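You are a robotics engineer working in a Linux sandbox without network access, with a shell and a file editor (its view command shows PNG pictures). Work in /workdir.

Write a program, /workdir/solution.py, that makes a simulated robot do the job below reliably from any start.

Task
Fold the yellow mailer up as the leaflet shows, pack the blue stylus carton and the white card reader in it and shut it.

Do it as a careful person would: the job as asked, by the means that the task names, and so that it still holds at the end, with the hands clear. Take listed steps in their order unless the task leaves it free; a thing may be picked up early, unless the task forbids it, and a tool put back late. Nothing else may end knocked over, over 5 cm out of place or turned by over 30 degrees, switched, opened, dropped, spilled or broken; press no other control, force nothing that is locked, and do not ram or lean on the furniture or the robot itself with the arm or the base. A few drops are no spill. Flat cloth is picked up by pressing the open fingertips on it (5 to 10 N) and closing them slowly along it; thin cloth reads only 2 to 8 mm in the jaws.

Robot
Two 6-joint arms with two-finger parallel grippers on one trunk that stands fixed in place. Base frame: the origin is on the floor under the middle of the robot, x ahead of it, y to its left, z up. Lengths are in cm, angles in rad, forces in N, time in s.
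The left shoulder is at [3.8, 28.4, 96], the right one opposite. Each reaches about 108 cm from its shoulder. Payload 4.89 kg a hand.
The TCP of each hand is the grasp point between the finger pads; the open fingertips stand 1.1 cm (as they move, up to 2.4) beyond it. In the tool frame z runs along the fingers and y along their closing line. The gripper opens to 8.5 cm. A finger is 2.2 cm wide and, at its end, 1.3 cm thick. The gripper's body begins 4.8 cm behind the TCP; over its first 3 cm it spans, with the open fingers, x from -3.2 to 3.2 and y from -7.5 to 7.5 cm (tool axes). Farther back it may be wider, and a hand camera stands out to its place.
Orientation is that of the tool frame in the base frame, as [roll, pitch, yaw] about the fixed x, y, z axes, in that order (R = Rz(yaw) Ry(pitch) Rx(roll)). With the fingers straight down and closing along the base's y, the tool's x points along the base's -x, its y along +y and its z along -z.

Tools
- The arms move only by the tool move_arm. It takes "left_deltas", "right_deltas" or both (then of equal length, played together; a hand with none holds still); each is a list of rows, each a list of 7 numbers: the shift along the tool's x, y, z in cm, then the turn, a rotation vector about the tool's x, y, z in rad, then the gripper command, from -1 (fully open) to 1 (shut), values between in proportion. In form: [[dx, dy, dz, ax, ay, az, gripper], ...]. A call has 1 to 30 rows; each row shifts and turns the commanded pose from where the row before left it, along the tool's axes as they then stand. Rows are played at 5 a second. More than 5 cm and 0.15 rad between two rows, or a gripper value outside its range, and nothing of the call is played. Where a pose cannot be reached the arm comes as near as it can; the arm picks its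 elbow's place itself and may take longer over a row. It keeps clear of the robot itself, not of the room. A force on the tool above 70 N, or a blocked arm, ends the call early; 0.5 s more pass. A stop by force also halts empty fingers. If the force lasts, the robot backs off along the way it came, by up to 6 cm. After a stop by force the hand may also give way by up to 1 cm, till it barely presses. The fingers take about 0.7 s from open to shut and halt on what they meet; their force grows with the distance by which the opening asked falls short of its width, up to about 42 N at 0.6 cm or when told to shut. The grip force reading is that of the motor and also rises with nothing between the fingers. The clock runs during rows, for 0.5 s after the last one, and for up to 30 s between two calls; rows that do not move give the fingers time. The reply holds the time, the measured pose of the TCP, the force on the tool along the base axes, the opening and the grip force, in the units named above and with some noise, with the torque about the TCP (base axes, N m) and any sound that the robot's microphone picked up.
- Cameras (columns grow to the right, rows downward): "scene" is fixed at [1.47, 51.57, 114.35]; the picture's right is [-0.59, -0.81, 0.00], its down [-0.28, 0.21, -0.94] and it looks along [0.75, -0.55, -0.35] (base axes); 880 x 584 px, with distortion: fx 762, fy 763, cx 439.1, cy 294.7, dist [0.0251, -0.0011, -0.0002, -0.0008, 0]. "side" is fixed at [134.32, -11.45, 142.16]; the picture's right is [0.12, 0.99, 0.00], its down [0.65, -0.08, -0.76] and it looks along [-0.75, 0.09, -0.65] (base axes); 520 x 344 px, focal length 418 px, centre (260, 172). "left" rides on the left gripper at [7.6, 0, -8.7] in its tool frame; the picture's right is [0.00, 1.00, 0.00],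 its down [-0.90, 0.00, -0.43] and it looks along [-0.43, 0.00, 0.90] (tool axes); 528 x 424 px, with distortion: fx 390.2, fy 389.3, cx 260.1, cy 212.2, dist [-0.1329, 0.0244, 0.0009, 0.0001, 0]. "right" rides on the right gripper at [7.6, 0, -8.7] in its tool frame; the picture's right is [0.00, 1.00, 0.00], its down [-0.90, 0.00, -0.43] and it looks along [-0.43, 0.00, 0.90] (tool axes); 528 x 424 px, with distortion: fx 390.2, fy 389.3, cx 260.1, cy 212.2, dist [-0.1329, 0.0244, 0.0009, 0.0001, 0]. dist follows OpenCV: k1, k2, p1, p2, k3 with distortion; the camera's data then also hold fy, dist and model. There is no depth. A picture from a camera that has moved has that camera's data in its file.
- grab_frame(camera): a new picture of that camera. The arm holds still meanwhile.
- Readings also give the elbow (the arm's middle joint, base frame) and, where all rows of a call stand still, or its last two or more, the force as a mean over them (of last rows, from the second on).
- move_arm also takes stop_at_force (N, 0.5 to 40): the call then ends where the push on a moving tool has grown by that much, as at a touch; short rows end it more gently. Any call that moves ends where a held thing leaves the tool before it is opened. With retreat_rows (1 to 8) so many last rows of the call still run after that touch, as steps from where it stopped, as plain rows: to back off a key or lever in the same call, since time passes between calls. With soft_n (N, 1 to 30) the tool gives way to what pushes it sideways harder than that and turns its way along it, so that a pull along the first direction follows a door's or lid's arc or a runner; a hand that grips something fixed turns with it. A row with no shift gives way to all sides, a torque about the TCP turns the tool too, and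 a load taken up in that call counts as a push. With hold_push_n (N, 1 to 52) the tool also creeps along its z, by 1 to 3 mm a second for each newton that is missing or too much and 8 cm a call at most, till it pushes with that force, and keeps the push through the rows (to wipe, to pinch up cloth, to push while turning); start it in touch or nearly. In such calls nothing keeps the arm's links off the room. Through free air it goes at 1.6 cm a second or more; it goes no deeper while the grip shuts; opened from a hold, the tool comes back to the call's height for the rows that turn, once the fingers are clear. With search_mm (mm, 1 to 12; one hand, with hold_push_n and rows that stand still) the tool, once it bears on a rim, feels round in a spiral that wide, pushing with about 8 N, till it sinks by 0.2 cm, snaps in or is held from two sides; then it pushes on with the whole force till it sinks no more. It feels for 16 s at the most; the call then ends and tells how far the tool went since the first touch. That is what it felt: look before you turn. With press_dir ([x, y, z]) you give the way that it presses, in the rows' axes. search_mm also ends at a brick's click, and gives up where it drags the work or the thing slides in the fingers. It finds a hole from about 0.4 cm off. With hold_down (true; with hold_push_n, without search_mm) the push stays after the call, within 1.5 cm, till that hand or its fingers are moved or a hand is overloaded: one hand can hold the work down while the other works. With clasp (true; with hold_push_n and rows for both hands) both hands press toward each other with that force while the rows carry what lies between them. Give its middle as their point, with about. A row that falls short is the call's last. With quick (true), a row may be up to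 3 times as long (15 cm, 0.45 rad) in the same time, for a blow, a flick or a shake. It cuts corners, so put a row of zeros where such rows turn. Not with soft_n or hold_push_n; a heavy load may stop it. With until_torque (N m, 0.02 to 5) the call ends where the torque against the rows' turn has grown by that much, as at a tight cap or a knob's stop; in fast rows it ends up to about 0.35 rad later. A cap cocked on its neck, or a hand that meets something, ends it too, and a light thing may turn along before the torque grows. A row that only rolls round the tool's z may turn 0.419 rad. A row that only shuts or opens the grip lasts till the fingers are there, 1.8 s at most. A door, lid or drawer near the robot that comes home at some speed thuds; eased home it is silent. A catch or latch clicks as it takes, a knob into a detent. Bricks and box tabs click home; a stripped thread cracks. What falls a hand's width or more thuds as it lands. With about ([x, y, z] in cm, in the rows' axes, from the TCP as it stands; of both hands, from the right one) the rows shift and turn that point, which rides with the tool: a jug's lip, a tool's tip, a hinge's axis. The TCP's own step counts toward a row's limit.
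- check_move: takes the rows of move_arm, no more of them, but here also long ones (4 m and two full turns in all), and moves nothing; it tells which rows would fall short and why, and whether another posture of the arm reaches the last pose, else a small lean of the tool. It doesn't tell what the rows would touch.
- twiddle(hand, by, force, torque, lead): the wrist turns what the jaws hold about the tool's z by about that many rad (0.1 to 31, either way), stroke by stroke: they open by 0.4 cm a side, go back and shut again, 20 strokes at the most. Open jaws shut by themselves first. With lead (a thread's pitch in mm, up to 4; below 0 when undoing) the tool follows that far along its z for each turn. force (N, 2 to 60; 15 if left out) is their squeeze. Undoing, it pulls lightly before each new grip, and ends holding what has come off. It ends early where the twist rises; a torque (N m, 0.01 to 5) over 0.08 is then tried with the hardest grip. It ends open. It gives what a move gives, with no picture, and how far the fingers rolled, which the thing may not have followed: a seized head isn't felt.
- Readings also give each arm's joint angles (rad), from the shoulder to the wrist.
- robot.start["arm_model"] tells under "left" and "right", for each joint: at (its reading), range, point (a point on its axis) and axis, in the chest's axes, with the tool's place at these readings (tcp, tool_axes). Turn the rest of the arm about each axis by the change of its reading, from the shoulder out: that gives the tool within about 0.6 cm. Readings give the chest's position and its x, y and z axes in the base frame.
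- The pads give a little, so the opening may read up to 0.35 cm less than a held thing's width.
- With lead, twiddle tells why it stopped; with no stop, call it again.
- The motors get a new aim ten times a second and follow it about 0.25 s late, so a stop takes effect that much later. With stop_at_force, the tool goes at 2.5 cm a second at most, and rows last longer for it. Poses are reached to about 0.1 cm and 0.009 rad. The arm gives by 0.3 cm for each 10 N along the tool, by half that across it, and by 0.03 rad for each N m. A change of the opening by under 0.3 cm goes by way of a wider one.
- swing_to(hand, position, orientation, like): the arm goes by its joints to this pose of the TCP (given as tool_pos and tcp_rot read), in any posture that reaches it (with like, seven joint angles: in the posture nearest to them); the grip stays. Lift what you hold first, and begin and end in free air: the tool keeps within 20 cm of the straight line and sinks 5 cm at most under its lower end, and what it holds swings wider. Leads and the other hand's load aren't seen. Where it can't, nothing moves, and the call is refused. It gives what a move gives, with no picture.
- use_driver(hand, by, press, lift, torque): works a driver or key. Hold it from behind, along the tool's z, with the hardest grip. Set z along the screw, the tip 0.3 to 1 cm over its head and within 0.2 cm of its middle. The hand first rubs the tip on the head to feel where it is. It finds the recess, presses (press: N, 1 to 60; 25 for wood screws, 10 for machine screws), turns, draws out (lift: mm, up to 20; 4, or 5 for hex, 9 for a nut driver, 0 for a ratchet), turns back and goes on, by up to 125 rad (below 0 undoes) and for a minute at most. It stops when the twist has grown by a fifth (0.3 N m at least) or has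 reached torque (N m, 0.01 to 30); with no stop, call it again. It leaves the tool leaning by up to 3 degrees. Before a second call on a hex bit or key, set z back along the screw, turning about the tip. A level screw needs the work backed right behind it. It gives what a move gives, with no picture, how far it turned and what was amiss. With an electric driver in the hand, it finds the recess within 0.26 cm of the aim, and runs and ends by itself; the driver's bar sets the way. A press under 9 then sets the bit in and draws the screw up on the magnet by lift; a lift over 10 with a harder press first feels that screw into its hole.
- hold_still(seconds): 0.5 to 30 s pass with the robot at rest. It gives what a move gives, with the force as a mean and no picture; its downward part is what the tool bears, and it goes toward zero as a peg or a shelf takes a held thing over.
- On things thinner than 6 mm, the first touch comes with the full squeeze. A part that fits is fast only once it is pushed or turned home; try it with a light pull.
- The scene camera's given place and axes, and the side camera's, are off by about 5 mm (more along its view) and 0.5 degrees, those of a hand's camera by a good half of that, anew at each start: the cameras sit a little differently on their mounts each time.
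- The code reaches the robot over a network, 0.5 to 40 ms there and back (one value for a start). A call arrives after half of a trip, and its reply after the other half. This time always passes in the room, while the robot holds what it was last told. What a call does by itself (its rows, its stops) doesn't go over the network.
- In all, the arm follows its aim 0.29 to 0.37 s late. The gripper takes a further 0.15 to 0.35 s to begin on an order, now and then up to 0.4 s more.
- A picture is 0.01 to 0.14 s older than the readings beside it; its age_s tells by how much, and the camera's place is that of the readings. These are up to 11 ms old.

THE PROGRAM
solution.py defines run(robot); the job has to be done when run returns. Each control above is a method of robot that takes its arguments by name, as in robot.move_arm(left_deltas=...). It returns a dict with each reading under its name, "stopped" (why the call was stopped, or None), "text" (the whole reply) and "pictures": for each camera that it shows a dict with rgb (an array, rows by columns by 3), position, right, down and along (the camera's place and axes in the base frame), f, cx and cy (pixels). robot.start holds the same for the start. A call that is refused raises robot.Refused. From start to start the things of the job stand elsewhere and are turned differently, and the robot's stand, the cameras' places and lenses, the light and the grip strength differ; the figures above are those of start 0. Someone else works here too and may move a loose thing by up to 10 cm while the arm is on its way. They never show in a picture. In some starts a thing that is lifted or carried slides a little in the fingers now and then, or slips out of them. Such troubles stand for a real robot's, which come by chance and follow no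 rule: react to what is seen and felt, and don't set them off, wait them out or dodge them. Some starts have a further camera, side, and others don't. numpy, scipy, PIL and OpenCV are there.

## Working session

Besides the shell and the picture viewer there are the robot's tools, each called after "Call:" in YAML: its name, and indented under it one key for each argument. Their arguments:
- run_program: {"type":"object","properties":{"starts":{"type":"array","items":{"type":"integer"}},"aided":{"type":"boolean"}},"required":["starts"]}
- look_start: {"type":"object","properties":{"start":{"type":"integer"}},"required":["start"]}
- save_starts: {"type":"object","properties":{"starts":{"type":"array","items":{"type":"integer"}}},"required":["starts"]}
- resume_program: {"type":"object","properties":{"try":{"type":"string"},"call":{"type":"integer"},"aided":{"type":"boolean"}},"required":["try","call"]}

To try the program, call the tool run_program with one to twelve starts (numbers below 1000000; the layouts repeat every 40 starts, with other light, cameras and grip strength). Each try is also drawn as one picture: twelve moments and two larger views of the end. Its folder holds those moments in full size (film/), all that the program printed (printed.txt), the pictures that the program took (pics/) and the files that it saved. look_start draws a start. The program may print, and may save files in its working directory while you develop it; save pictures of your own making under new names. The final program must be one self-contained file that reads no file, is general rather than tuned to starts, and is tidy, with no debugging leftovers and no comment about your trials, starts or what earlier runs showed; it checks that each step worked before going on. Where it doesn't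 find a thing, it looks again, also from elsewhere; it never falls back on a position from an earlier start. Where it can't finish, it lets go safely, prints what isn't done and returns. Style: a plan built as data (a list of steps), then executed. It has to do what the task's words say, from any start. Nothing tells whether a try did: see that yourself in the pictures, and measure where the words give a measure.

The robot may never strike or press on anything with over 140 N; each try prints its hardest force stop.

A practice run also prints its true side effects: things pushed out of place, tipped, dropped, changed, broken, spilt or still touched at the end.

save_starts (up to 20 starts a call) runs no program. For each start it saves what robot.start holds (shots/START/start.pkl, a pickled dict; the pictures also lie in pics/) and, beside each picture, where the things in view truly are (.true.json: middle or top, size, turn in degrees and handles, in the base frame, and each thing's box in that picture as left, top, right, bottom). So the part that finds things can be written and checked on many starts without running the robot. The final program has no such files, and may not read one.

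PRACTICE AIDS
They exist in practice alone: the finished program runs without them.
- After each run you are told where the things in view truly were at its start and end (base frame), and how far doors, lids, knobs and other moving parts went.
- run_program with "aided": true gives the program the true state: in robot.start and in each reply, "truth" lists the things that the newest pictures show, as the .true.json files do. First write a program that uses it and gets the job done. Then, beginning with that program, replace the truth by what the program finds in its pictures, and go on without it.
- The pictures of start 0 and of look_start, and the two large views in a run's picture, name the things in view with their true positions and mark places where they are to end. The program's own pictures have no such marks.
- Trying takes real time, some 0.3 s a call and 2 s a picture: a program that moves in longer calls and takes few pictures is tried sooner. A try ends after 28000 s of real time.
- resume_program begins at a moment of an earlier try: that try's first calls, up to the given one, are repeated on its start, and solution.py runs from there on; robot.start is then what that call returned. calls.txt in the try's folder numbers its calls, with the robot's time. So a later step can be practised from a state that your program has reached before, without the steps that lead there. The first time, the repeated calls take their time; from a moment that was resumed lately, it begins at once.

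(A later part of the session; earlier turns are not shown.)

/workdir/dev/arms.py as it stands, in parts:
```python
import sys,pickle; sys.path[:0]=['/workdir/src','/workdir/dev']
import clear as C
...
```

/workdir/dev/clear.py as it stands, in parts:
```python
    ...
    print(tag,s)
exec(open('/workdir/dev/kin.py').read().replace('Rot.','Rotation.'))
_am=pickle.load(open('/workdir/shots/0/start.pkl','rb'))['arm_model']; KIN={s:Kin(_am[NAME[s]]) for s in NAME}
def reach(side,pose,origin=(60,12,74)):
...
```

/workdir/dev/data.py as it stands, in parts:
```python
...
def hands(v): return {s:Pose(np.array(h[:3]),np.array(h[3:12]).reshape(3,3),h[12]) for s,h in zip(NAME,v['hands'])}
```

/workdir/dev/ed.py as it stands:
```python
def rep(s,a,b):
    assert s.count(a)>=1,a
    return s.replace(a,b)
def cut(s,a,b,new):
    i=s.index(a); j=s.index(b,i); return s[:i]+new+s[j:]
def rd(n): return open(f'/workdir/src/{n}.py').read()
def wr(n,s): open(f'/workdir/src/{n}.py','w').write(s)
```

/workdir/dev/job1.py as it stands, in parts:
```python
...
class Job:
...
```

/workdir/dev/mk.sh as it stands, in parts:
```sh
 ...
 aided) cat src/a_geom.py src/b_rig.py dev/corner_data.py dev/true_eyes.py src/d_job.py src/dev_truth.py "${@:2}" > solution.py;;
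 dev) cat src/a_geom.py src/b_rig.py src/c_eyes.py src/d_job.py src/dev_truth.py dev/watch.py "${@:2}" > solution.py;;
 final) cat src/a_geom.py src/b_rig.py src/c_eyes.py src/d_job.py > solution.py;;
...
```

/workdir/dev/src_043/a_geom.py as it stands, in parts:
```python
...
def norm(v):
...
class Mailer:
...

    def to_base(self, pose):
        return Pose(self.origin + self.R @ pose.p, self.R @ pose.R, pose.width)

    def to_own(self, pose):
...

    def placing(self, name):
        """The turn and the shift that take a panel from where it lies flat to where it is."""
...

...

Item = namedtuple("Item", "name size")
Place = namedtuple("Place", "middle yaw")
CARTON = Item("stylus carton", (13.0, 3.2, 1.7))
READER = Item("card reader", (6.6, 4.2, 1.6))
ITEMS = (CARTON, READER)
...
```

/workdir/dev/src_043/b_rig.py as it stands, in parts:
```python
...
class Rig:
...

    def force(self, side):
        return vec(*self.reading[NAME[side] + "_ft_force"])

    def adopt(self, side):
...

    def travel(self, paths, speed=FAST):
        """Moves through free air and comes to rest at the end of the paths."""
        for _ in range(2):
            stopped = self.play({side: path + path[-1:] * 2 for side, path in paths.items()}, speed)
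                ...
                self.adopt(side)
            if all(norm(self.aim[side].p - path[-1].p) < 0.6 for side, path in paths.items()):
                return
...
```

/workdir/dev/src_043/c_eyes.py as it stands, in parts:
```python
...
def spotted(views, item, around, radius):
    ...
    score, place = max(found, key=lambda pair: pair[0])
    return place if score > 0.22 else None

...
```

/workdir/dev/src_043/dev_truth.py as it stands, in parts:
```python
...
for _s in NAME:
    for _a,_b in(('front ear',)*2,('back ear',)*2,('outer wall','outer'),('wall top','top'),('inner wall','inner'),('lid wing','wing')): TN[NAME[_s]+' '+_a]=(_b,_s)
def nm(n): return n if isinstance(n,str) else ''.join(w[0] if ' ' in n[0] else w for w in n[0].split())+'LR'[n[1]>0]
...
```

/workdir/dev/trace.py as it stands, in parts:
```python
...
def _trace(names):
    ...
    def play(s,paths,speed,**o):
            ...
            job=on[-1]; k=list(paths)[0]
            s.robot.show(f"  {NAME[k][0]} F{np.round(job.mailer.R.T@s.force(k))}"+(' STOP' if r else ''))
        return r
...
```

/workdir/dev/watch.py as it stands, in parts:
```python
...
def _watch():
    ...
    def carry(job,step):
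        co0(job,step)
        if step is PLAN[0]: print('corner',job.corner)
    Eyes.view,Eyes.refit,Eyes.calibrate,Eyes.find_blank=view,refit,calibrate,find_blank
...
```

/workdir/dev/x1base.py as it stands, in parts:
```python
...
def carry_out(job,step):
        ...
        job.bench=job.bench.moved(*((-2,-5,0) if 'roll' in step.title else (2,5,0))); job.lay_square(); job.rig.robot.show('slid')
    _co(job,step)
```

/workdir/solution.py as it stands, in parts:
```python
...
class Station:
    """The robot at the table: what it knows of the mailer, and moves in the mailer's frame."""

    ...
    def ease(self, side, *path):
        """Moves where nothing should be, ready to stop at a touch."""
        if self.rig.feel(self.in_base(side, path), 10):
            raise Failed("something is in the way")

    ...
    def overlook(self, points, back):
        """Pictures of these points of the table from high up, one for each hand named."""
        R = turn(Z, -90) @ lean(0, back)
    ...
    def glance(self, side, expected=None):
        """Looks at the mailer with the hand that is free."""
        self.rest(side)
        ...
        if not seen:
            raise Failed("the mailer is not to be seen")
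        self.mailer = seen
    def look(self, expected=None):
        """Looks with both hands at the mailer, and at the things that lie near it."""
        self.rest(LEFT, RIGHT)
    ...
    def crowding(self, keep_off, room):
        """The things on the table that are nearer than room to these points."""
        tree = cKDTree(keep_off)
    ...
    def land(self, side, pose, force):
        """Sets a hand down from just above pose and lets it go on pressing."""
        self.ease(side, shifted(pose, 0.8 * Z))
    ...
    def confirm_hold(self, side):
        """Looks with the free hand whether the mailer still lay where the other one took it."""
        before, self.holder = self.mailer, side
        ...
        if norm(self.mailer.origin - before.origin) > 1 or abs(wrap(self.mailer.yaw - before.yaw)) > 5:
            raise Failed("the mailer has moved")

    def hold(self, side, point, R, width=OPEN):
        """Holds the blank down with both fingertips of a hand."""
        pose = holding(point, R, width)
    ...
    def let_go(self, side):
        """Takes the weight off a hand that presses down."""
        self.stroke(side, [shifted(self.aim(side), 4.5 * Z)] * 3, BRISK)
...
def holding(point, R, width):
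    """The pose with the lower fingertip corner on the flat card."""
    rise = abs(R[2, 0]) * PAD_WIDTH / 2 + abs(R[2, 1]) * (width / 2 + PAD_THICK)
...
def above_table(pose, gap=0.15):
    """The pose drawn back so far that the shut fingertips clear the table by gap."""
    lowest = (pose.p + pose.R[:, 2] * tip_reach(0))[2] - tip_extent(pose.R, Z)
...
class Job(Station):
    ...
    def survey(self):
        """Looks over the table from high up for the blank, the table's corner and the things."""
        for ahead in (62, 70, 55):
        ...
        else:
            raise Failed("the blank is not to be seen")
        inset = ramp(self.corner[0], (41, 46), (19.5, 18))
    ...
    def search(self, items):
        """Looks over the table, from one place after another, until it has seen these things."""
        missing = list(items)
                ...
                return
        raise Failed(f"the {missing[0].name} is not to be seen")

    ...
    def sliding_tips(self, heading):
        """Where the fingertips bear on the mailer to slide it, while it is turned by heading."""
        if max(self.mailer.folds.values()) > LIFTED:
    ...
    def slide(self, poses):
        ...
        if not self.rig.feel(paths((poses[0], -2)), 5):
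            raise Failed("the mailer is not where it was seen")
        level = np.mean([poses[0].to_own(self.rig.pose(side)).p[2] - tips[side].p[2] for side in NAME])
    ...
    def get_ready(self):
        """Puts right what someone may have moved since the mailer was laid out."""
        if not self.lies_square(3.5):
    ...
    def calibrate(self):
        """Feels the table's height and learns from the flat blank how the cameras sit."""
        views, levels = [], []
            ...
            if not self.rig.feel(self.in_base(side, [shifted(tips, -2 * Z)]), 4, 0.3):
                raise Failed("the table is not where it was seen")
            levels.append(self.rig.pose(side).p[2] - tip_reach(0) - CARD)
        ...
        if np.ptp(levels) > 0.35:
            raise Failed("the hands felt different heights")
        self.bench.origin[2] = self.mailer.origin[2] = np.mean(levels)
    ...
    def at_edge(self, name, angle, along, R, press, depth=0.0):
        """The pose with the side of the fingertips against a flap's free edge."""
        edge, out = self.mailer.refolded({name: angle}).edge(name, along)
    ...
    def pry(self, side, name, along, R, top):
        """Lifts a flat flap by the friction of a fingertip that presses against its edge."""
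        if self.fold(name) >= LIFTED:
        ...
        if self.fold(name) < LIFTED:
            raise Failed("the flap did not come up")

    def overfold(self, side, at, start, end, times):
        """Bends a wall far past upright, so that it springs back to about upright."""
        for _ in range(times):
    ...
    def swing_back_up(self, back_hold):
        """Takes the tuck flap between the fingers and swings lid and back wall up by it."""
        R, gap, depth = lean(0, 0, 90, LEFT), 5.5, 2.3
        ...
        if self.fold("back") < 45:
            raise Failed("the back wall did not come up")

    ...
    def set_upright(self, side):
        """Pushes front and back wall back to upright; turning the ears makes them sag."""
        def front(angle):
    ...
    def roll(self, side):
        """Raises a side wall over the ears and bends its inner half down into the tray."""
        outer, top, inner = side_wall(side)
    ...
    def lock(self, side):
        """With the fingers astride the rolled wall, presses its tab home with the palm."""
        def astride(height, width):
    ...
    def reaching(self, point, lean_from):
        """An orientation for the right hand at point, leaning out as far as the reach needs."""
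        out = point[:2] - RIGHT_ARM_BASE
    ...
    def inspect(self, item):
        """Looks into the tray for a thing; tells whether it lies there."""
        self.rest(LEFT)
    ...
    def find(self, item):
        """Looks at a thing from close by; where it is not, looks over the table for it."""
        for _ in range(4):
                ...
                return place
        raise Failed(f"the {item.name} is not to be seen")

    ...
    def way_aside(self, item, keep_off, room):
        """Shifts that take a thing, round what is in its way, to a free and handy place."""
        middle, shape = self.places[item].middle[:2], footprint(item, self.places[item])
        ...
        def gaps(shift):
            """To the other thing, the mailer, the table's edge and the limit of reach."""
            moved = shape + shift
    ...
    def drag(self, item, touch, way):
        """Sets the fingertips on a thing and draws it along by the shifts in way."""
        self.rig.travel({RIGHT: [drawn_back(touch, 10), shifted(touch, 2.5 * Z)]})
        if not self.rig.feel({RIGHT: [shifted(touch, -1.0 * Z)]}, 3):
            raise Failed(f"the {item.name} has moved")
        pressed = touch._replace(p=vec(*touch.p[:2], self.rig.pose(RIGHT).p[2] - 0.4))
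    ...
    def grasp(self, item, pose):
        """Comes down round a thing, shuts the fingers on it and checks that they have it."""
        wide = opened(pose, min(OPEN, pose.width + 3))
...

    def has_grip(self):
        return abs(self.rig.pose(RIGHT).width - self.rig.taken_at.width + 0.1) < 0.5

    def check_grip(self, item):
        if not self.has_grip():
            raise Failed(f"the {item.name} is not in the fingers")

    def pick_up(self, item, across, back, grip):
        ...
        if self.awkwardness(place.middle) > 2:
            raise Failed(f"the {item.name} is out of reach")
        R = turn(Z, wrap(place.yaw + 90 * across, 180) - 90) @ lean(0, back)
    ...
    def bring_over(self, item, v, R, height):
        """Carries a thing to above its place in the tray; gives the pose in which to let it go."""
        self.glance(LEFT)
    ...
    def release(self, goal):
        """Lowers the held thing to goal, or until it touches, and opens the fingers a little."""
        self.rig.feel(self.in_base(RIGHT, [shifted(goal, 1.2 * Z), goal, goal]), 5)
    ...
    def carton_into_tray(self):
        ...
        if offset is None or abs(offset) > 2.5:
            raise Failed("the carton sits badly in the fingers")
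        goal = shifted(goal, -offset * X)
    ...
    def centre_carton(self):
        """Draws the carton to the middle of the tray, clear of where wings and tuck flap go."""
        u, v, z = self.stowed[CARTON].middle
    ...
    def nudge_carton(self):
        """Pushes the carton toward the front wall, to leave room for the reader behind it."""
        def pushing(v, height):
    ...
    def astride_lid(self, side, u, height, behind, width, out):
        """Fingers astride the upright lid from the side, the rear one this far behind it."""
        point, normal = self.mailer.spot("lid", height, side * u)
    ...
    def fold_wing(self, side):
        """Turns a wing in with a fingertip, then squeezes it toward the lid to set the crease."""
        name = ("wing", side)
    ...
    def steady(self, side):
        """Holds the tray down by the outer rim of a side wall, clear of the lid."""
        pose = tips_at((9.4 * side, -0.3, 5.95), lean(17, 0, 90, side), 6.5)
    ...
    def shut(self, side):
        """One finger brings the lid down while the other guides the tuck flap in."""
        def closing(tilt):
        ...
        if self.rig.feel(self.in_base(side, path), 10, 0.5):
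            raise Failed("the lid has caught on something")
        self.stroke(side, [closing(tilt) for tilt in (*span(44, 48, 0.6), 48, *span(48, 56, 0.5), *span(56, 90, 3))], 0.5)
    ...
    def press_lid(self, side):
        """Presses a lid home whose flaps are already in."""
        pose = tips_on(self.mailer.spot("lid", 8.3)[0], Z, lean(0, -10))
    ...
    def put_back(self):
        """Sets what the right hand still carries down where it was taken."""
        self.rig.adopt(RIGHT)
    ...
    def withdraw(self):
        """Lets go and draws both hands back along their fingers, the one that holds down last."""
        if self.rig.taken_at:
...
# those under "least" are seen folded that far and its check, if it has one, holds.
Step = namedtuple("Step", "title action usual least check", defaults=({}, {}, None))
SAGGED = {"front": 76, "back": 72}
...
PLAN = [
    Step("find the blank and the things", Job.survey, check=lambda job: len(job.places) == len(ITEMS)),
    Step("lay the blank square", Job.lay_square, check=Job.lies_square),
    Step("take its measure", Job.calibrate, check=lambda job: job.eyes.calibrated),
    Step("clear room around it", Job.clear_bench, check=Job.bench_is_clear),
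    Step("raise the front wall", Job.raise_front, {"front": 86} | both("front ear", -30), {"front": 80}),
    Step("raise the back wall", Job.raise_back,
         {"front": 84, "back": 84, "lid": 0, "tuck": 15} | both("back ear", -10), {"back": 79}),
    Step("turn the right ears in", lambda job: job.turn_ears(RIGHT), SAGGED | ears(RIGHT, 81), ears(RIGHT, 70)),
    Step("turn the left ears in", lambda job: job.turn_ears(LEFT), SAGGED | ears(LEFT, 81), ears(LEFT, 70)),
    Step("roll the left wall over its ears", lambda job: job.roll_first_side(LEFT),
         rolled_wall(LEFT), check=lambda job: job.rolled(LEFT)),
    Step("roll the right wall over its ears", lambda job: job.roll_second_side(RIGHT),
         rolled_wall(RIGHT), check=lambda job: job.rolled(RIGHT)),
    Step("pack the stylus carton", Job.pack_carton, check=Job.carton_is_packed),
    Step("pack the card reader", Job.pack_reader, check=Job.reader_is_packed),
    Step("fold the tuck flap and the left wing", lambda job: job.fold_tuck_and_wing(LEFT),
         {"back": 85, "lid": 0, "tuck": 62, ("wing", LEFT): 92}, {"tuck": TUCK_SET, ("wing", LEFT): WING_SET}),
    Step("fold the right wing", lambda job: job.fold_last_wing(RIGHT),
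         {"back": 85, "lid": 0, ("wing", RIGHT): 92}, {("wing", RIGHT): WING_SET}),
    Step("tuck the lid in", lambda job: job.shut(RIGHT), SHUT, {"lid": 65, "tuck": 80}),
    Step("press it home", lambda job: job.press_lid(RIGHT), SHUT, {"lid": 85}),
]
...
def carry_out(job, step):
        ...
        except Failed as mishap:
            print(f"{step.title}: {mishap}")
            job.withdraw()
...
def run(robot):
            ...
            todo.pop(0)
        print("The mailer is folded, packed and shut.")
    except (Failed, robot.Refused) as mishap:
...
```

```bash
cd /workdir && cat > src/d_job.py <<'E'


# ---------------------------------------------------------------- working at the mailer

REST = {side: viewing(vec(0, 2, 2), lean(10, -8, 55, side), 46.5) for side in NAME}
RIGHT_ARM_BASE = vec(6, -42)
EASY_REACH, FULL_REACH = 89, 108
USUAL_TABLE_HEIGHT = 75
VIEW_SLACK = 8  # a hand may fall this far short of a place from which it only looks
LIFTED = 17  # a flap folded this far has room for a finger under it
WING_SET, TUCK_SET = 86, 52


def reach_to(point):
    return norm(point[:2] - RIGHT_ARM_BASE)


def holding(point, R, width):
    """The pose with the lower fingertip corner on the flat card."""
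    rise = abs(R[2, 0]) * PAD_WIDTH / 2 + abs(R[2, 1]) * (width / 2 + PAD_THICK)
    return tips_at(vec(*point, CARD + rise), R, width)


def above_table(pose, gap=0.15):
    """The pose drawn back so far that the shut fingertips clear the table by gap."""
    lowest = (pose.p + pose.R[:, 2] * tip_reach(0))[2] - tip_extent(pose.R, Z)
    return shifted(pose, pose.R[:, 2] * max(0, gap - lowest) / pose.R[2, 2])


def side_wall(side):
    return ("outer", side), ("top", side), ("inner", side)


class Station:
    """The robot at the table: what it knows of the mailer, and moves in the mailer's frame."""

    def __init__(self, robot):
        self.rig = Rig(robot)
        self.eyes = Eyes(self.rig)
        self.corner = None  # the table's corner nearest to the robot
        self.bench = None  # the blank as it should lie for the work
        self.mailer = None
        self.places = {}  # where the things were last seen
        self.stowed = {}  # the same in the mailer's frame, for those seen in its tray
        self.carried = set()  # the things that have been on their way to the tray
        self.holder = None  # the hand that last took hold of the mailer
        self.pinches = dict.fromkeys(NAME, 0)  # how often each wing has been squeezed

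    def fold(self, name):
        return self.mailer.folds[name]

    def rolled(self, side):
        outer, top, inner = map(self.fold, side_wall(side))
        return outer > 80 and top + inner > 145

    def on_face(self, folds, name, radius, along, R):
        return tips_on(*self.mailer.refolded(folds).spot(name, radius, along), R)

    def aim(self, side):
        return self.mailer.to_own(self.rig.aim[side])

    def in_base(self, side, path):
        return {side: [self.mailer.to_base(pose) for pose in path]}

    def travel(self, side, *path, speed=FAST):
        self.rig.travel(self.in_base(side, path), speed)

    def stroke(self, side, path, speed=SLOW):
        stopped = self.rig.play(self.in_base(side, path), speed)
        if stopped:
            raise Failed(stopped)

    def ease(self, side, *path):
        """Moves where nothing should be, ready to stop at a touch."""
        if self.rig.feel(self.in_base(side, path), 10):
            raise Failed("something is in the way")

    def rest(self, *sides):
        paths = {}
        for side in sides:
            aim, goal = self.rig.aim[side], self.bench.to_base(REST[side])
            if norm(aim.p - goal.p) > 0.5:
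                paths[side] = [shifted(aim, Z * max(0, self.bench.origin[2] + 14 - aim.p[2])), goal]
        if paths:
            self.rig.travel(paths, slack=VIEW_SLACK)

    def overlook(self, points, back):
        """Pictures of these points of the table from high up, one for each hand named."""
        R = turn(Z, -90) @ lean(0, back)
        self.rig.travel({side: [shifted(self.rig.aim[side], 4 * Z), viewing(point, R, 55)]
                         for side, point in points.items()}, slack=VIEW_SLACK)
        return [self.eyes.view(side) for side in points]

    def glance(self, side, expected=None):
        """Looks at the mailer with the hand that is free."""
        self.rest(side)
        seen = self.eyes.refit([self.eyes.view(side)], self.mailer, expected or {})
        if not seen:
            raise Failed("the mailer is not to be seen")
        self.mailer = seen

    def look(self, expected=None):
        """Looks with both hands at the mailer, and at the things that lie near it."""
        self.rest(LEFT, RIGHT)
        views = [self.eyes.view(side) for side in NAME]
        seen = self.eyes.refit(views, self.mailer, expected or {})
        if not seen:
            views = self.overlook({s: self.bench.origin + (6, -14 * s, 0) for s in NAME}, 14)
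            seen = self.eyes.refit(views, self.mailer, expected or {})
        if not seen:
            raise Failed("the mailer is not to be seen")
        self.mailer = seen
        for item in self.crowding(seen.footprint(), 14):
            place = self.places[item]
            self.places[item] = spotted(views, item, place.middle, 12) or place

    def crowding(self, keep_off, room):
        """The things on the table that are nearer than room to these points."""
        tree = cKDTree(keep_off)
        return [item for item, place in self.places.items()
                if item not in self.stowed and tree.query(footprint(item, place))[0].min() < room]

    def land(self, side, pose, force):
        """Sets a hand down from just above pose and lets it go on pressing."""
        self.ease(side, shifted(pose, 0.8 * Z))
        self.stroke(side, [shifted(pose, -0.25 * Z)], 2 * CREEP)
        self.keep_down(side, force)

    def keep_down(self, side, force):
        self.rig.push_down(side, force, hold_down=True)
        self.rig.adopt(side)

    def confirm_hold(self, side):
        """Looks with the free hand whether the mailer still lay where the other one took it."""
        before, self.holder = self.mailer, side
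        self.glance(-side)
        if not self.mailer.lies_as(before, 1, 5):
            raise Failed("the mailer has moved")

    def hold(self, side, point, R, width=OPEN):
        """Holds the blank down with both fingertips of a hand."""
        pose, clear = holding(point, R, width), 5 if self.fold("front") > 9 else 2
        self.travel(side, shifted(pose, 14 * Z), shifted(pose, clear * Z))
        self.land(side, pose, 35)
        self.confirm_hold(side)

    def let_go(self, side):
        """Takes the weight off a hand that presses down."""
        self.stroke(side, [shifted(self.aim(side), 4.5 * Z)] * 3, BRISK)
        self.rig.adopt(side)

    def leave(self, side):
        """Lets go of the tray's rim and moves off to that side."""
        self.let_go(side)
        self.travel(side, shifted(self.aim(side), vec(6 * side, 0, 5)))

    def put_back(self):
        """Sets what the right hand still carries down where it was taken."""
        self.rig.adopt(RIGHT)
        if self.rig.has_grip():
            down, up = opened(self.rig.taken_at, 0), self.rig.aim[RIGHT]
            above = shifted(down, (up.p[2] - down.p[2]) * Z)
            self.rig.play({RIGHT: [up, above, shifted(down, 2 * Z)]}, 3)
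            self.rig.feel({RIGHT: [down, down]}, 5)
        self.rig.taken_at = None

    def withdraw(self):
        """Lets go and draws both hands back along their fingers, the one that holds down last."""
        if self.rig.taken_at:
            self.put_back()
        for side in sorted(NAME, key=lambda side: side == self.holder):
            self.rig.adopt(side)
            pose = opened(self.rig.aim[side], min(OPEN, self.rig.pose(side).width + 1.5))
            if pose.p[2] < USUAL_TABLE_HEIGHT + 25:
                self.rig.play({side: [pose] * 4 + [drawn_back(pose, 9)]}, BRISK)


# ---------------------------------------------------------------- laying out

class Layout(Station):
    """Finds the blank and the things, and slides them to where both hands can work."""

    def survey(self):
        """Looks over the table from high up for the blank, the table's corner and the things."""
        for ahead in (62, 70, 55):
            middle = vec(ahead, 4, USUAL_TABLE_HEIGHT)
            views = self.overlook({side: middle - 17 * side * Y for side in NAME}, 14)
            blank = self.eyes.find_blank(views, Mailer(middle - 4 * Y, 0))
            corner = table_corner(views, blank.origin) if blank else None
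            if corner is not None:
                break
        else:
            raise Failed("the blank is not to be seen")
        self.mailer, self.corner = blank, corner
        inset = ramp(corner[0], (41, 46), (19.5, 18))
        self.bench = Mailer((corner[0] + inset, corner[1], blank.origin[2]), -90)
        self.search(ITEMS)

    def search(self, items):
        """Looks over the table, from one place after another, until it has seen these things."""
        missing = list(items)
        for offset in ((50, -22), (36, -14), (60, -10), (58, -34), (25, 4)):
            point = vec(*(self.corner + offset), self.bench.origin[2])
            views = self.overlook({RIGHT: point}, ramp(reach_to(point), (92, 110), (-5, -20)))
            for item in list(missing):
                if place := spotted(views, item, point + item.size[2] * Z, 28):
                    self.places[item] = place
                    missing.remove(item)
            if not missing:
                return
        raise Failed(f"the {missing[0].name} is not to be seen")

    def has_found_all(self):
        return len(self.places) == len(ITEMS)

    def find(self, item):
        """Looks at a thing from close by; where it is not, looks over the table for it."""
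        for _ in range(4):
            middle = vec(*self.places[item].middle[:2], self.bench.origin[2] + item.size[2])
            pose = viewing(middle, self.reaching(middle, 94), 36)
            self.rig.travel({RIGHT: [pose]}, slack=VIEW_SLACK)
            place = spotted([self.eyes.view(RIGHT)], item, middle, 12)
            if not place:
                self.search([item])
                continue
            self.places[item] = place
            if norm(place.middle - middle) < 5:
                return place
        raise Failed(f"the {item.name} is not to be seen")

    def lies_square(self, slack=1.0):
        """Whether the mailer is at the bench, with the table under the places to hold it down."""
        holds = [self.mailer.point(vec(10.5 * side, -5.5, 0))[:2] - self.corner
                 for side in NAME if not self.rolled(LEFT)]
        return (self.mailer.lies_as(self.bench, 1.5 * slack, 4 * slack)
                and all(ahead - abs(aside) > 1.6 - 0.3 * slack for ahead, aside in holds))

    def next_slide(self):
        """The mailer's poses on the next leg to the bench: first across, then turning."""
        middle, yaw = vec(0, 6, 0), self.mailer.yaw
        start, end = self.mailer.point(middle), self.bench.point(middle)
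        swing = np.clip(wrap(self.bench.yaw - yaw), -65, 65) * (norm(end - start) < 5)
        return [Mailer(start + share * (end - start) - turn(Z, yaw + share * swing) @ middle,
                       yaw + share * swing, self.mailer.folds) for share in np.linspace(0, 1.2, 13)]

    def sliding_tips(self, heading):
        """Where the fingertips bear on the mailer to slide it, while it is turned by heading."""
        if max(self.mailer.folds.values()) > LIFTED:
            points = {side: self.mailer.spot(("top", side), 0.35, -1.5)[0] if self.rolled(side)
                      else vec(11.5 * side, -0.8, CARD) for side in NAME}
            return {side: tips_on(points[side], Z, lean(8, -12, 0, side)) for side in NAME}
        pairs = [((11.5, 0), (-11.5, 0)), ((11, 8), (-11, -2)), ((6.5, 14), (-7, -7)),
                 ((0, 16), (0, -7.5)), ((-6.5, 14), (7, -7)), ((-11, 8), (11, -2))]
        pair = max(pairs + [pair[::-1] for pair in pairs],
                   key=lambda pair: heading[1, :2] @ unit(np.subtract(*pair)))
        return {side: tips_at(vec(*point, CARD), heading.T @ turn(Z, -90) @ UPRIGHT)
                for side, point in zip((LEFT, RIGHT), pair)}

    def slide(self, poses):
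        """Slides the mailer along these poses under the fingertips of both hands."""
        tips, first, last = self.sliding_tips(poses[len(poses) // 2].R), poses[0], poses[-1]

        def paths(*stages):
            return {side: [at.to_base(shifted(tips[side], height * Z)) for at, height in stages]
                    for side in NAME}

        self.rig.travel(paths((first, 12), (first, 2.5)))
        if not self.rig.feel(paths((first, -2)), 5):
            raise Failed("the mailer is not where it was seen")
        level = np.mean([first.to_own(self.rig.pose(side)).p[2] - tips[side].p[2] for side in NAME])
        self.rig.play(paths(*((at, level - 0.5) for at in (first, *poses, last))), 1.2)
        self.rig.travel(paths((last, 3)), BRISK)
        self.mailer = poses[-3]

    def lay_square(self):
        for _ in range(8):
            if self.lies_square():
                return
            self.make_room(np.vstack([at.footprint() for at in self.next_slide()[::2]]), 1.5)
            self.slide(self.next_slide())
            self.look()

    def calibrate(self):
        """Feels the table's height and learns from the flat blank how the cameras sit."""
        views, levels = [], []
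        self.rest(LEFT, RIGHT)
        for side in NAME:
            views.append(self.eyes.view(side))
            for twist, distance in ((100, 32), (10, 25), (-80, 32)):
                pose = viewing(vec(8 * side, 6, 0), lean(0, 5, twist, side), distance)
                self.rig.travel(self.in_base(side, [pose]), slack=VIEW_SLACK)
                views.append(self.eyes.view(side))
            tips = tips_at((2 * side, 2, 0), UPRIGHT)
            self.travel(side, shifted(tips, 10 * Z), shifted(tips, 2.5 * Z))
            if not self.rig.feel(self.in_base(side, [shifted(tips, -2 * Z)]), 4, 0.3):
                raise Failed("the table is not where it was seen")
            levels.append(self.rig.pose(side).p[2] - tip_reach(0) - CARD)
            self.rest(side)
        if np.ptp(levels) > 0.35:
            raise Failed("the hands felt different heights")
        self.bench.origin[2] = self.mailer.origin[2] = np.mean(levels)
        for item, place in self.places.items():
            place.middle[2] = np.mean(levels) + item.size[2]
        self.mailer = self.eyes.calibrate(views, self.mailer)

    def reaching(self, point, lean_from):
        """An orientation for the right hand at point, leaning out as far as the reach needs."""
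        ahead, aside = point[:2] - RIGHT_ARM_BASE
        beyond = np.clip(reach_to(point), lean_from, FULL_REACH) - lean_from
        return turn(Z, np.degrees(np.arctan2(aside, ahead)) - 90) @ lean(0, -2.25 * beyond)

    def awkwardness(self, middle):
        """How far a thing here is beyond the right hand's easy reach or too near the raised lid."""
        wing = self.bench.point(vec(12.5, 6, 0))
        return max(reach_to(middle) - EASY_REACH, 21 - norm(middle[:2] - wing[:2]))

    def way_aside(self, item, keep_off, room):
        """Shifts that take a thing, round what is in its way, to a free and handy place."""
        middle, shape = self.places[item].middle[:2], footprint(item, self.places[item])
        other = next(cKDTree(footprint(*pair)) for pair in self.places.items() if pair[0] != item)
        mailer, keep_off = cKDTree(self.mailer.footprint()), cKDTree(keep_off)

        def gaps(shift):
            """To the other thing, the mailer, the table's edge and the limit of reach."""
            moved = shape + shift
            return vec(other.query(moved)[0].min(), mailer.query(moved)[0].min(),
                       ((moved - self.corner) @ unit(vec(1, 1))).min(),
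                       105 - reach_to(middle + shift))

        def drawback(shift):
            lacks = vec(4.5 - other.query(shape + shift)[0].min(),
                        room + 1.5 - keep_off.query(shape + shift)[0].min(),
                        middle[1] + shift[1] - self.corner[1] + 8,
                        self.awkwardness(middle + shift) + 1.5)
            return np.maximum(0, lacks) @ (10, 10, 10, 15)

        least = np.minimum(2, gaps((0, 0)) - 0.2)
        frontier, ways = [(0.0, [(0, 0)])], {}
        while frontier and frontier[0][0] < 50:
            length, way = heapq.heappop(frontier)
            if way[-1] not in ways and (gaps(way[-1]) >= least).all():
                ways[way[-1]] = length + drawback(way[-1]), way
                for step in itertools.product((-2, 0, 2), repeat=2):
                    longer = way + [tuple(np.add(way[-1], step))]
                    heapq.heappush(frontier, (length + norm(step), longer))
        return [vec(*shift, 0) for shift in min(ways.values())[1]]

    def drag(self, item, touch, way):
        """Sets the fingertips on a thing and draws it along by the shifts in way."""
        self.rig.travel({RIGHT: [drawn_back(touch, 10), shifted(touch, 2.5 * Z)]})
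        if not self.rig.feel({RIGHT: [shifted(touch, -1.0 * Z)]}, 3):
            raise Failed(f"the {item.name} has moved")
        pressed = touch._replace(p=vec(*touch.p[:2], self.rig.pose(RIGHT).p[2] - 0.4))
        self.rig.play({RIGHT: [shifted(pressed, shift) for shift in (way[0], *way, way[-1])]}, 1.0)
        self.rig.travel({RIGHT: [shifted(touch, way[-1] + height * Z) for height in (2, 12)]})

    def draw_aside(self, item, keep_off, room):
        middle, yaw = self.places[item]
        half = turn(Z, yaw) @ X * (item.size[0] / 2 - 1.5)
        top = min((middle + share * half for share in span(-1, 1, 0.25)),
                  key=lambda spot: norm(spot - middle) + 10 * max(102, reach_to(spot)))
        way = self.way_aside(item, keep_off, room)
        farthest = max((top + shift for shift in way), key=reach_to)
        self.drag(item, tips_on(top, Z, self.reaching(farthest, 88)), way)
        self.places[item] = Place(middle + way[-1], yaw)

    def make_room(self, keep_off, room):
        for item in self.crowding(keep_off, room):
            self.rest(LEFT)
            self.find(item)
            if item in self.crowding(keep_off, room):
                self.draw_aside(item, np.vstack([keep_off, self.bench.footprint()]), max(room, 5))
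                self.find(item)
            self.look()

    def clear_bench(self):
        self.make_room(self.mailer.footprint(), 6)

    def bench_is_clear(self):
        return not self.crowding(self.mailer.footprint(), 3.5)

    def get_ready(self):
        """Puts right what someone may have moved since the mailer was laid out."""
        if not self.lies_square(3.5):
            self.lay_square()
        if not self.rolled(RIGHT):
            self.make_room(self.mailer.footprint(), 3)


# ---------------------------------------------------------------- folding the tray

class Folding(Station):
    """Raises the walls. One hand holds the blank down while the other bends the card."""

    def at_edge(self, name, angle, along, R, press, depth=0.0):
        """The pose with the side of the fingertips against a flap's free edge."""
        edge, out = self.mailer.refolded({name: angle}).edge(name, along)
        outward = R[:, 0] * np.sign(R[:, 0] @ vec(*PANELS[name].out, 0))
        return tips_at(edge - press * out + depth * R[:, 2] + outward * PAD_WIDTH / 2, R)

    def pry(self, side, name, along, R, top):
        """Lifts a flat flap by the friction of a fingertip that presses against its edge."""
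        if self.fold(name) >= LIFTED:
            return
        start = 0 if self.fold(name) < 9 else self.fold(name) - 5

        def at(angle, press):
            return self.at_edge(name, angle, along, R, press)

        self.travel(side, shifted(at(start, -1), 9 * Z), shifted(at(start, -1), 2.5 * Z))
        self.travel(side, at(start, -1), speed=SLOW)
        self.stroke(side, [at(start, 0.7)] * 3, 0.3)
        arc = [*(start + vec(1.5, 3, 5, 7.5)), *span(start + 10, top, 4), top]
        self.stroke(side, [at(a, ramp(a - start, (0, 10), (0.7, 0.95))) for a in arc]
                    + [at(top, -0.8), at(top, -3)])
        self.glance(side, {name: 28})
        if self.fold(name) < LIFTED:
            raise Failed("the flap did not come up")

    def overfold(self, side, at, start, end, times):
        """Bends a wall far past upright, so that it springs back to about upright."""
        for _ in range(times):
            self.stroke(side, [at(a) for a in span(start, 130, 6)], 1.2)
            self.stroke(side, [at(a) for a in (*span(130, end, 5), end, end)])
            self.stroke(side, [at(a) for a in span(end, 76, 8)], BRISK)
            start = 76

    def raise_front(self):
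        def hooking(angle):
            press = ramp(angle, (45, 60), (0.25, 0))
            return above_table(self.at_edge("front", angle, 3.2, lean(0, -30), press, 1.4))

        def pushing(angle):
            R = lean(ramp(angle, (90, 150), (0, 8)), ramp(angle, (140, 170), (-30, -18)))
            return self.on_face({"front": angle}, "front", 4.3, 3.2, R)

        self.hold(LEFT, (-1, 2.8), lean(0, 25))
        self.pry(RIGHT, "front", 3.2, lean(), 75)
        start = min(self.fold("front"), 55)
        before = shifted(hooking(start), -1.8 * Y)
        self.travel(RIGHT, shifted(before, 8 * Z), shifted(before, 4 * Z))
        self.travel(RIGHT, before, speed=BRISK)
        self.stroke(RIGHT, [hooking(a) for a in span(start, 58, 4)])
        self.overfold(RIGHT, pushing, 62, 164, 2)
        self.travel(RIGHT, shifted(pushing(76), vec(2, -3, 3)), shifted(pushing(76), vec(9, -3, 6)))
        self.rest(RIGHT)
        self.let_go(LEFT)

    def swing_back_up(self, back_hold):
        """Takes the tuck flap between the fingers and swings lid and back wall up by it."""
        R, gap, depth = lean(0, 0, 90, LEFT), 5.5, 2.3

        def hooking(angle):
            edge, out = self.mailer.refolded({"tuck": angle}).edge("tuck", 2)
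            press = ramp(angle, (60, 85), (0.25, 0))
            return tips_at(edge - press * out - depth * Z - Y * gap / 2, R, gap)

        def pinching(angle):
            mailer = self.mailer.refolded({"back": angle, "lid": 0, "tuck": max(0, 86 - angle)})
            point, normal = mailer.spot("tuck", PANELS["tuck"].length - depth + 0.2, 2)
            return tips_at(point - normal * CARD / 2, mailer.placing("tuck")[0] @ turn(X, -90) @ R)

        self.hold(RIGHT, (0.5, 0.5), lean(30, 0, 90), 4)
        self.pry(LEFT, "tuck", 0, lean(), 75)
        start = self.fold("tuck")
        before = shifted(hooking(start), 1.1 * Y)
        self.travel(LEFT, shifted(before, 12 * Z), shifted(before, 5 * Z))
        self.travel(LEFT, before, speed=BRISK)
        self.stroke(LEFT, [hooking(a) for a in span(start, 86, 4)])
        self.stroke(LEFT, [between(hooking(86), pinching(0), min(1, share))
                           for share in span(0.3, 1.7, 0.25)])
        self.let_go(RIGHT)
        self.travel(RIGHT, shifted(back_hold, 3 * Z), shifted(back_hold, 1.5 * Z))
        self.land(RIGHT, back_hold, 35)
        self.stroke(LEFT, [pinching(a) for a in (*span(0, 130, 4), 130, *span(130, 72, 6))], 1.7)
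        self.stroke(LEFT, [opened(pinching(72), 5)] * 5)
        self.travel(LEFT, shifted(self.aim(LEFT), 6 * Z), shifted(self.aim(LEFT), vec(-18, -6, 8)))
        self.glance(LEFT, {"front": self.fold("front"), "back": 58, "tuck": 15})
        if self.fold("back") < 45:
            raise Failed("the back wall did not come up")

    def raise_back(self):
        def pushing(angle):
            R = lean(ramp(angle, (70, 110), (22, 10)),
                     ramp(angle, (55, 90, 110, 140, 165), (28, 20, 15, 0, -5)), 0, LEFT)
            radius = ramp(angle, (70, 110, 130), (15, 7, 4.5))
            return self.on_face({"back": angle}, "back", radius, 0, R)

        back_hold = (14.2, 1), lean(40, 0, 90), 6
        if self.fold("back") < 45:
            self.swing_back_up(holding(*back_hold))
        else:
            self.hold(RIGHT, *back_hold)
        start = min(self.fold("back"), 80) - 10
        first, last = pushing(start), pushing(72)
        self.travel(LEFT, shifted(first, vec(-18, -3, 6)), shifted(first, -14 * X), first)
        self.overfold(LEFT, pushing, start, 162, 3)
        self.travel(LEFT, shifted(last, 0.5 * Y), shifted(last, vec(-18, 0.5, 3)))
        self.rest(LEFT)
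        self.let_go(RIGHT)

    def straddle(self, side):
        self.hold(side, (10.5 * side, -0.8), lean(0, -10))

    def turn_ear(self, name):
        end, side = name

        def pushing(angle):
            if end == "back ear":
                R = lean(ramp(angle, (-10, 30, 70), (42, 31, 17)),
                         ramp(angle, (-50, 0, 30, 70), (12, 3, -9, -21)),
                         ramp(angle, (10, 90), (80, 0)), side)
            else:
                R = lean(ramp(angle, (60, 140), (20, 0)),
                         ramp(angle, (-50, 0, 60, 140), (-15, -20, -15, -8)), 0, side)
            height = ramp(angle, (20, 85), (1.9, 2.8))
            along = height if end == "back ear" else -height
            return above_table(self.on_face({name: angle}, name, 3.4, along, R), 0.6)

        angles = span(self.fold(name) - 20, 160, 7)
        self.travel(side, drawn_back(pushing(angles[0]), 9), pushing(angles[0]))
        self.rig.feel(self.in_base(side, [pushing(a) for a in (*angles, 160)]), 12, 1.0)
        reached = min(angles, key=lambda a: norm(pushing(a).p - self.aim(side).p))
        self.stroke(side, [pushing(a) for a in span(reached, min(reached, 70), 10)], BRISK)
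        self.travel(side, shifted(drawn_back(self.aim(side), 9), side * X))

    def turn_ears(self, side):
        self.straddle(-side)
        for name in (("front ear", side), ("back ear", side)):
            if self.fold(name) < 70:
                self.turn_ear(name)
        self.rest(side)
        self.let_go(-side)

    def set_upright(self, side):
        """Pushes front and back wall back to upright; turning the ears makes them sag."""
        def front(angle):
            return self.on_face({"front": angle}, "front", 4.3, 3 * side, lean(10, -30, 0, side))

        def back(angle):
            R = lean(10, ramp(angle, (60, 100), (32, 10)), 0, side)
            return self.on_face({"back": angle}, "back", 14.5, 3 * side, R)

        self.travel(side, shifted(front(55), 10 * Z), front(55))
        self.stroke(side, [front(a) for a in (*span(55, 97, 6), 97, 70)])
        self.travel(side, shifted(front(70), vec(4 * side, 0, 9)),
                    shifted(back(90), vec(20 * side, 0, 3)),
                    shifted(back(60), 16 * side * X), back(60))
        self.stroke(side, [back(a) for a in (*span(60, 100, 3), 100, 74)], BRISK)
        self.travel(side, shifted(back(74), vec(19 * side, 0, 3)))

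    def roll(self, side):
        """Raises a side wall over the ears and bends its inner half down into the tray."""
        outer, top, inner = side_wall(side)

        def folds(rise, curl):
            first = ramp(curl, (30, 130, 180), (0, 20, 90))
            return {outer: rise, top: first, inner: curl - first}

        def curl_at(rise):
            return ramp(rise, (50, 88), (58, 70))

        def lifting(rise):
            R = lean(ramp(rise, (0, 30), (35, 28)), 0, ramp(rise, (30, 68), (90, 0)), side)
            radius, along = ramp(rise, (25, 72), (1.7, 3.3)), ramp(rise, (30, 70), (-2.4, 0))
            return above_table(self.on_face(folds(rise, curl_at(rise)), inner, radius, along, R))

        def bending(rise, curl, spare):
            """One finger bends the inner wall while the other backs the outer one."""
            point = self.mailer.refolded(folds(rise, curl)).spot(inner, 3.6)[0]
            R = lean(min(28, 0.6 * (180 - curl)), 0, 0, side)
            R = R @ turn(Y, ramp(rise, (72, 86), (0, -9)))
            across = -side * R[:, 1]
            width = (8.97 + spare - side * point[0]) / abs(across[0]) * ramp(rise, (72, 80), (0, 1))
            return tips_at(point + across * width / 2, R, width)

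        if self.fold(outer) < 35:
            self.pry(side, inner, -2.4, lean(0, 0, 90, side), 70)
            before = shifted(lifting(0), 5 * side * X)
            self.travel(side, shifted(before, 10 * Z), shifted(before, 4 * Z))
            self.travel(side, before, speed=BRISK)
            self.stroke(side, [lifting(a) for a in span(0, 72, 4)], 0.8)
            curl = 74
            path = [bending(a, curl_at(a), ramp(a, (80, 88), (2, 0.8))) for a in span(74, 88, 2)]
        else:  # the wall has been rolled and has sprung back
            curl, path = np.clip(self.fold(top) + self.fold(inner) - 20, 74, 95), []
            before = shifted(bending(88, curl, 0.8), 6 * side * X)
            self.travel(side, shifted(before, 10 * Z), before)
        path += [bending(ramp(c, (70, 100), (88, 90)), c, ramp(c, (85, 105), (0.8, 0)))
                 for c in (*span(curl, 180, 4), 180, 180)]
        self.stroke(side, path, 0.5)

    def lock(self, side):
        """With the fingers astride the rolled wall, presses its tab home with the palm."""
        def astride(height, width):
            return opened(tips_at((8.5 * side, 2.6, height), lean(0, -40, 0, side), 1.0), width)

        clicks = self.rig.clicks
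        self.stroke(side, [opened(self.aim(side), 1.25)] * 2
                    + [astride(2.6, 1.25), astride(1.9, 1.25)] + [astride(1.9, 0.85)] * 4, 1.0)
        for width, force in ((0.85, 20), (0.85, 30), (0.85, 42), (0, 30), (1.4, 40), (0.85, 42)):
            self.rig.push_down(side, force, width, rows=8)
            if self.rig.clicks > clicks and force > 40:
                break
        self.rig.adopt(side)
        self.stroke(side, [opened(shifted(self.aim(side), height * Z), width) for height, width
                           in ((0.5, 1.5), (1.5, 1.5), (2, 1.5), (2, 3), (2, 3))])
        self.travel(side, shifted(self.aim(side), vec(0, -3, 6)), speed=BRISK)

    def roll_first_side(self, side):
        self.straddle(-side)
        self.set_upright(side)
        self.glance(side, {"front": 86, "back": 85})
        self.roll(side)
        self.lock(side)
        self.rest(side)
        self.let_go(-side)

    def roll_second_side(self, side):
        grip = tips_at((-8.5 * side, -2, 3), lean(0, -10, 0, -side))
        self.travel(-side, opened(drawn_back(grip, 11), 3), opened(drawn_back(grip, 4.5), 3))
        self.ease(-side, opened(grip, 3))
        self.stroke(-side, [grip] * 5)
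        self.keep_down(-side, 20)
        self.confirm_hold(-side)
        self.roll(side)
        self.lock(side)
        self.rest(side)
        self.stroke(-side, [opened(self.aim(-side), 3)] * 4)
        self.travel(-side, drawn_back(self.aim(-side), 7), speed=BRISK)


# ---------------------------------------------------------------- packing

class Packing(Layout):
    """Lays the carton along the front of the tray and the reader behind it."""

    def inspect(self, item):
        """Looks into the tray for a thing; tells whether it lies there."""
        self.rest(LEFT)
        self.travel(RIGHT, viewing(vec(0, -0.5, 2), lean(0, 12), 36))
        middle = self.mailer.origin + (CARD + item.size[2]) * Z
        place = spotted([self.eyes.view(RIGHT)], item, middle, 6)
        self.stowed.pop(item, None)
        if place:
            self.places[item] = place
            self.stowed[item] = Place(self.mailer.R.T @ (place.middle - self.mailer.origin),
                                      wrap(place.yaw - self.mailer.yaw, 180))
        return place is not None

    def check_grip(self, item):
        if not self.rig.has_grip():
            raise Failed(f"the {item.name} is not in the fingers")

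    def grasp(self, item, pose):
        """Comes down round a thing, shuts the fingers on it and checks that they have it."""
        wide = opened(pose, min(OPEN, pose.width + 3))
        self.rig.travel({RIGHT: [shifted(wide, 12 * Z), shifted(wide, 3.5 * Z)]})
        if self.rig.feel({RIGHT: [wide]}, 6):
            raise Failed(f"the {item.name} has moved")
        self.rig.play({RIGHT: [opened(pose, 0)] * 6}, SLOW)
        self.rig.adopt(RIGHT)
        self.rig.taken_at = pose
        self.check_grip(item)

    def pick_up(self, item, by_ends, back, grip):
        """Takes a thing by its ends or its sides, with the fingertips grip above the table."""
        place = self.find(item)
        for _ in range(3):
            if self.awkwardness(place.middle) > 0:
                self.draw_aside(item, self.mailer.footprint(), 6)
                place = self.find(item)
        if self.awkwardness(place.middle) > 2:
            raise Failed(f"the {item.name} is out of reach")
        R = turn(Z, wrap(place.yaw + 90 * by_ends, 180) - 90) @ lean(0, back)
        width = item.size[0 if by_ends else 1]
        self.grasp(item, tips_at(place.middle + (grip - item.size[2]) * Z, R, width))
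        self.rig.travel({RIGHT: [shifted(self.rig.aim[RIGHT], 2 * Z)]}, BRISK)
        self.check_grip(item)

    def bring_over(self, item, v, R, height):
        """Carries a thing to above its place in the tray; gives the pose in which to let it go."""
        self.glance(LEFT)
        self.carried.add(item)
        goal = opened(tips_at((0, v, CARD + height), R, self.rig.taken_at.width), 0)
        self.places[item] = self.places[item]._replace(middle=self.mailer.point(goal.p + 20 * X))
        self.travel(RIGHT, shifted(goal, vec(22, -3, 7)), shifted(goal, vec(0, -1.5, 7)), speed=3)
        self.check_grip(item)
        return goal

    def release(self, goal):
        """Lowers the held thing to goal, or until it touches, and opens the fingers a little."""
        self.rig.feel(self.in_base(RIGHT, [shifted(goal, 1.2 * Z), goal, goal]), 5)
        loose = opened(self.aim(RIGHT), self.rig.taken_at.width + 0.6)
        self.rig.taken_at = None
        self.stroke(RIGHT, [loose] * 4)
        self.travel(RIGHT, shifted(loose, vec(0, -0.3, 7)), shifted(loose, vec(0, -3, 12)),
                    speed=BRISK)

    def carton_into_tray(self):
        grip = 0.6
        self.pick_up(CARTON, False, 0, grip)
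        goal = self.bring_over(CARTON, -0.8, lean(0, 0, 90), 1.6)
        depth = tip_reach(CARTON.size[1]) + grip
        offset = carton_offset(self.eyes.view(RIGHT), self.rig.pose(RIGHT), depth)
        if offset is None or abs(offset) > 2.5:
            raise Failed("the carton sits badly in the fingers")
        goal = shifted(goal, -offset * X)
        self.travel(RIGHT, shifted(goal, vec(0, -0.3, 6.5)), speed=BRISK)
        self.release(goal)

    def centre_carton(self):
        """Draws the carton to the middle of the tray, clear of where wings and tuck flap go."""
        u, v, z = self.stowed[CARTON].middle
        rim = tips_on(vec(-7.6, -2.5, 6.05), Z, lean(32, -10, 90, LEFT))
        self.travel(LEFT, shifted(rim, vec(-4, -2, 9)), shifted(rim, 2 * Z))
        self.land(LEFT, rim, 25)
        touch = self.mailer.to_base(tips_on(vec(u + 1.5, max(v, -2.4), z), Z, lean(10, -3)))
        way = self.mailer.R @ vec(-u - 0.15 * np.sign(u), max(0, -1.5 - v), 0)
        self.drag(CARTON, touch, [share * way for share in np.linspace(0, 1, 5)])
        self.rest(RIGHT)
        self.leave(LEFT)
        self.glance(RIGHT)

    def nudge_carton(self):
        """Pushes the carton toward the front wall, to leave room for the reader behind it."""
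        def pushing(v, height):
            return tips_at((0, v + 1.05, height), lean(0, -17), 5)

        behind = min(3, self.stowed[CARTON].middle[1] + 2.6)
        self.travel(RIGHT, pushing(-1, 12), pushing(behind, 6), speed=BRISK)
        self.ease(RIGHT, pushing(behind, 1))
        self.stroke(RIGHT, [pushing(0.3, 1)] * 2, 0.4)
        self.travel(RIGHT, pushing(1, 1), pushing(-1, 12), speed=BRISK)

    def pack_carton(self):
        if not (CARTON in self.carried and self.inspect(CARTON)):
            self.carton_into_tray()
            if not self.inspect(CARTON):
                raise Failed("the carton is not in the tray")
        u, v, _ = self.stowed[CARTON].middle
        if abs(u) > 0.55 or v < -2.6:
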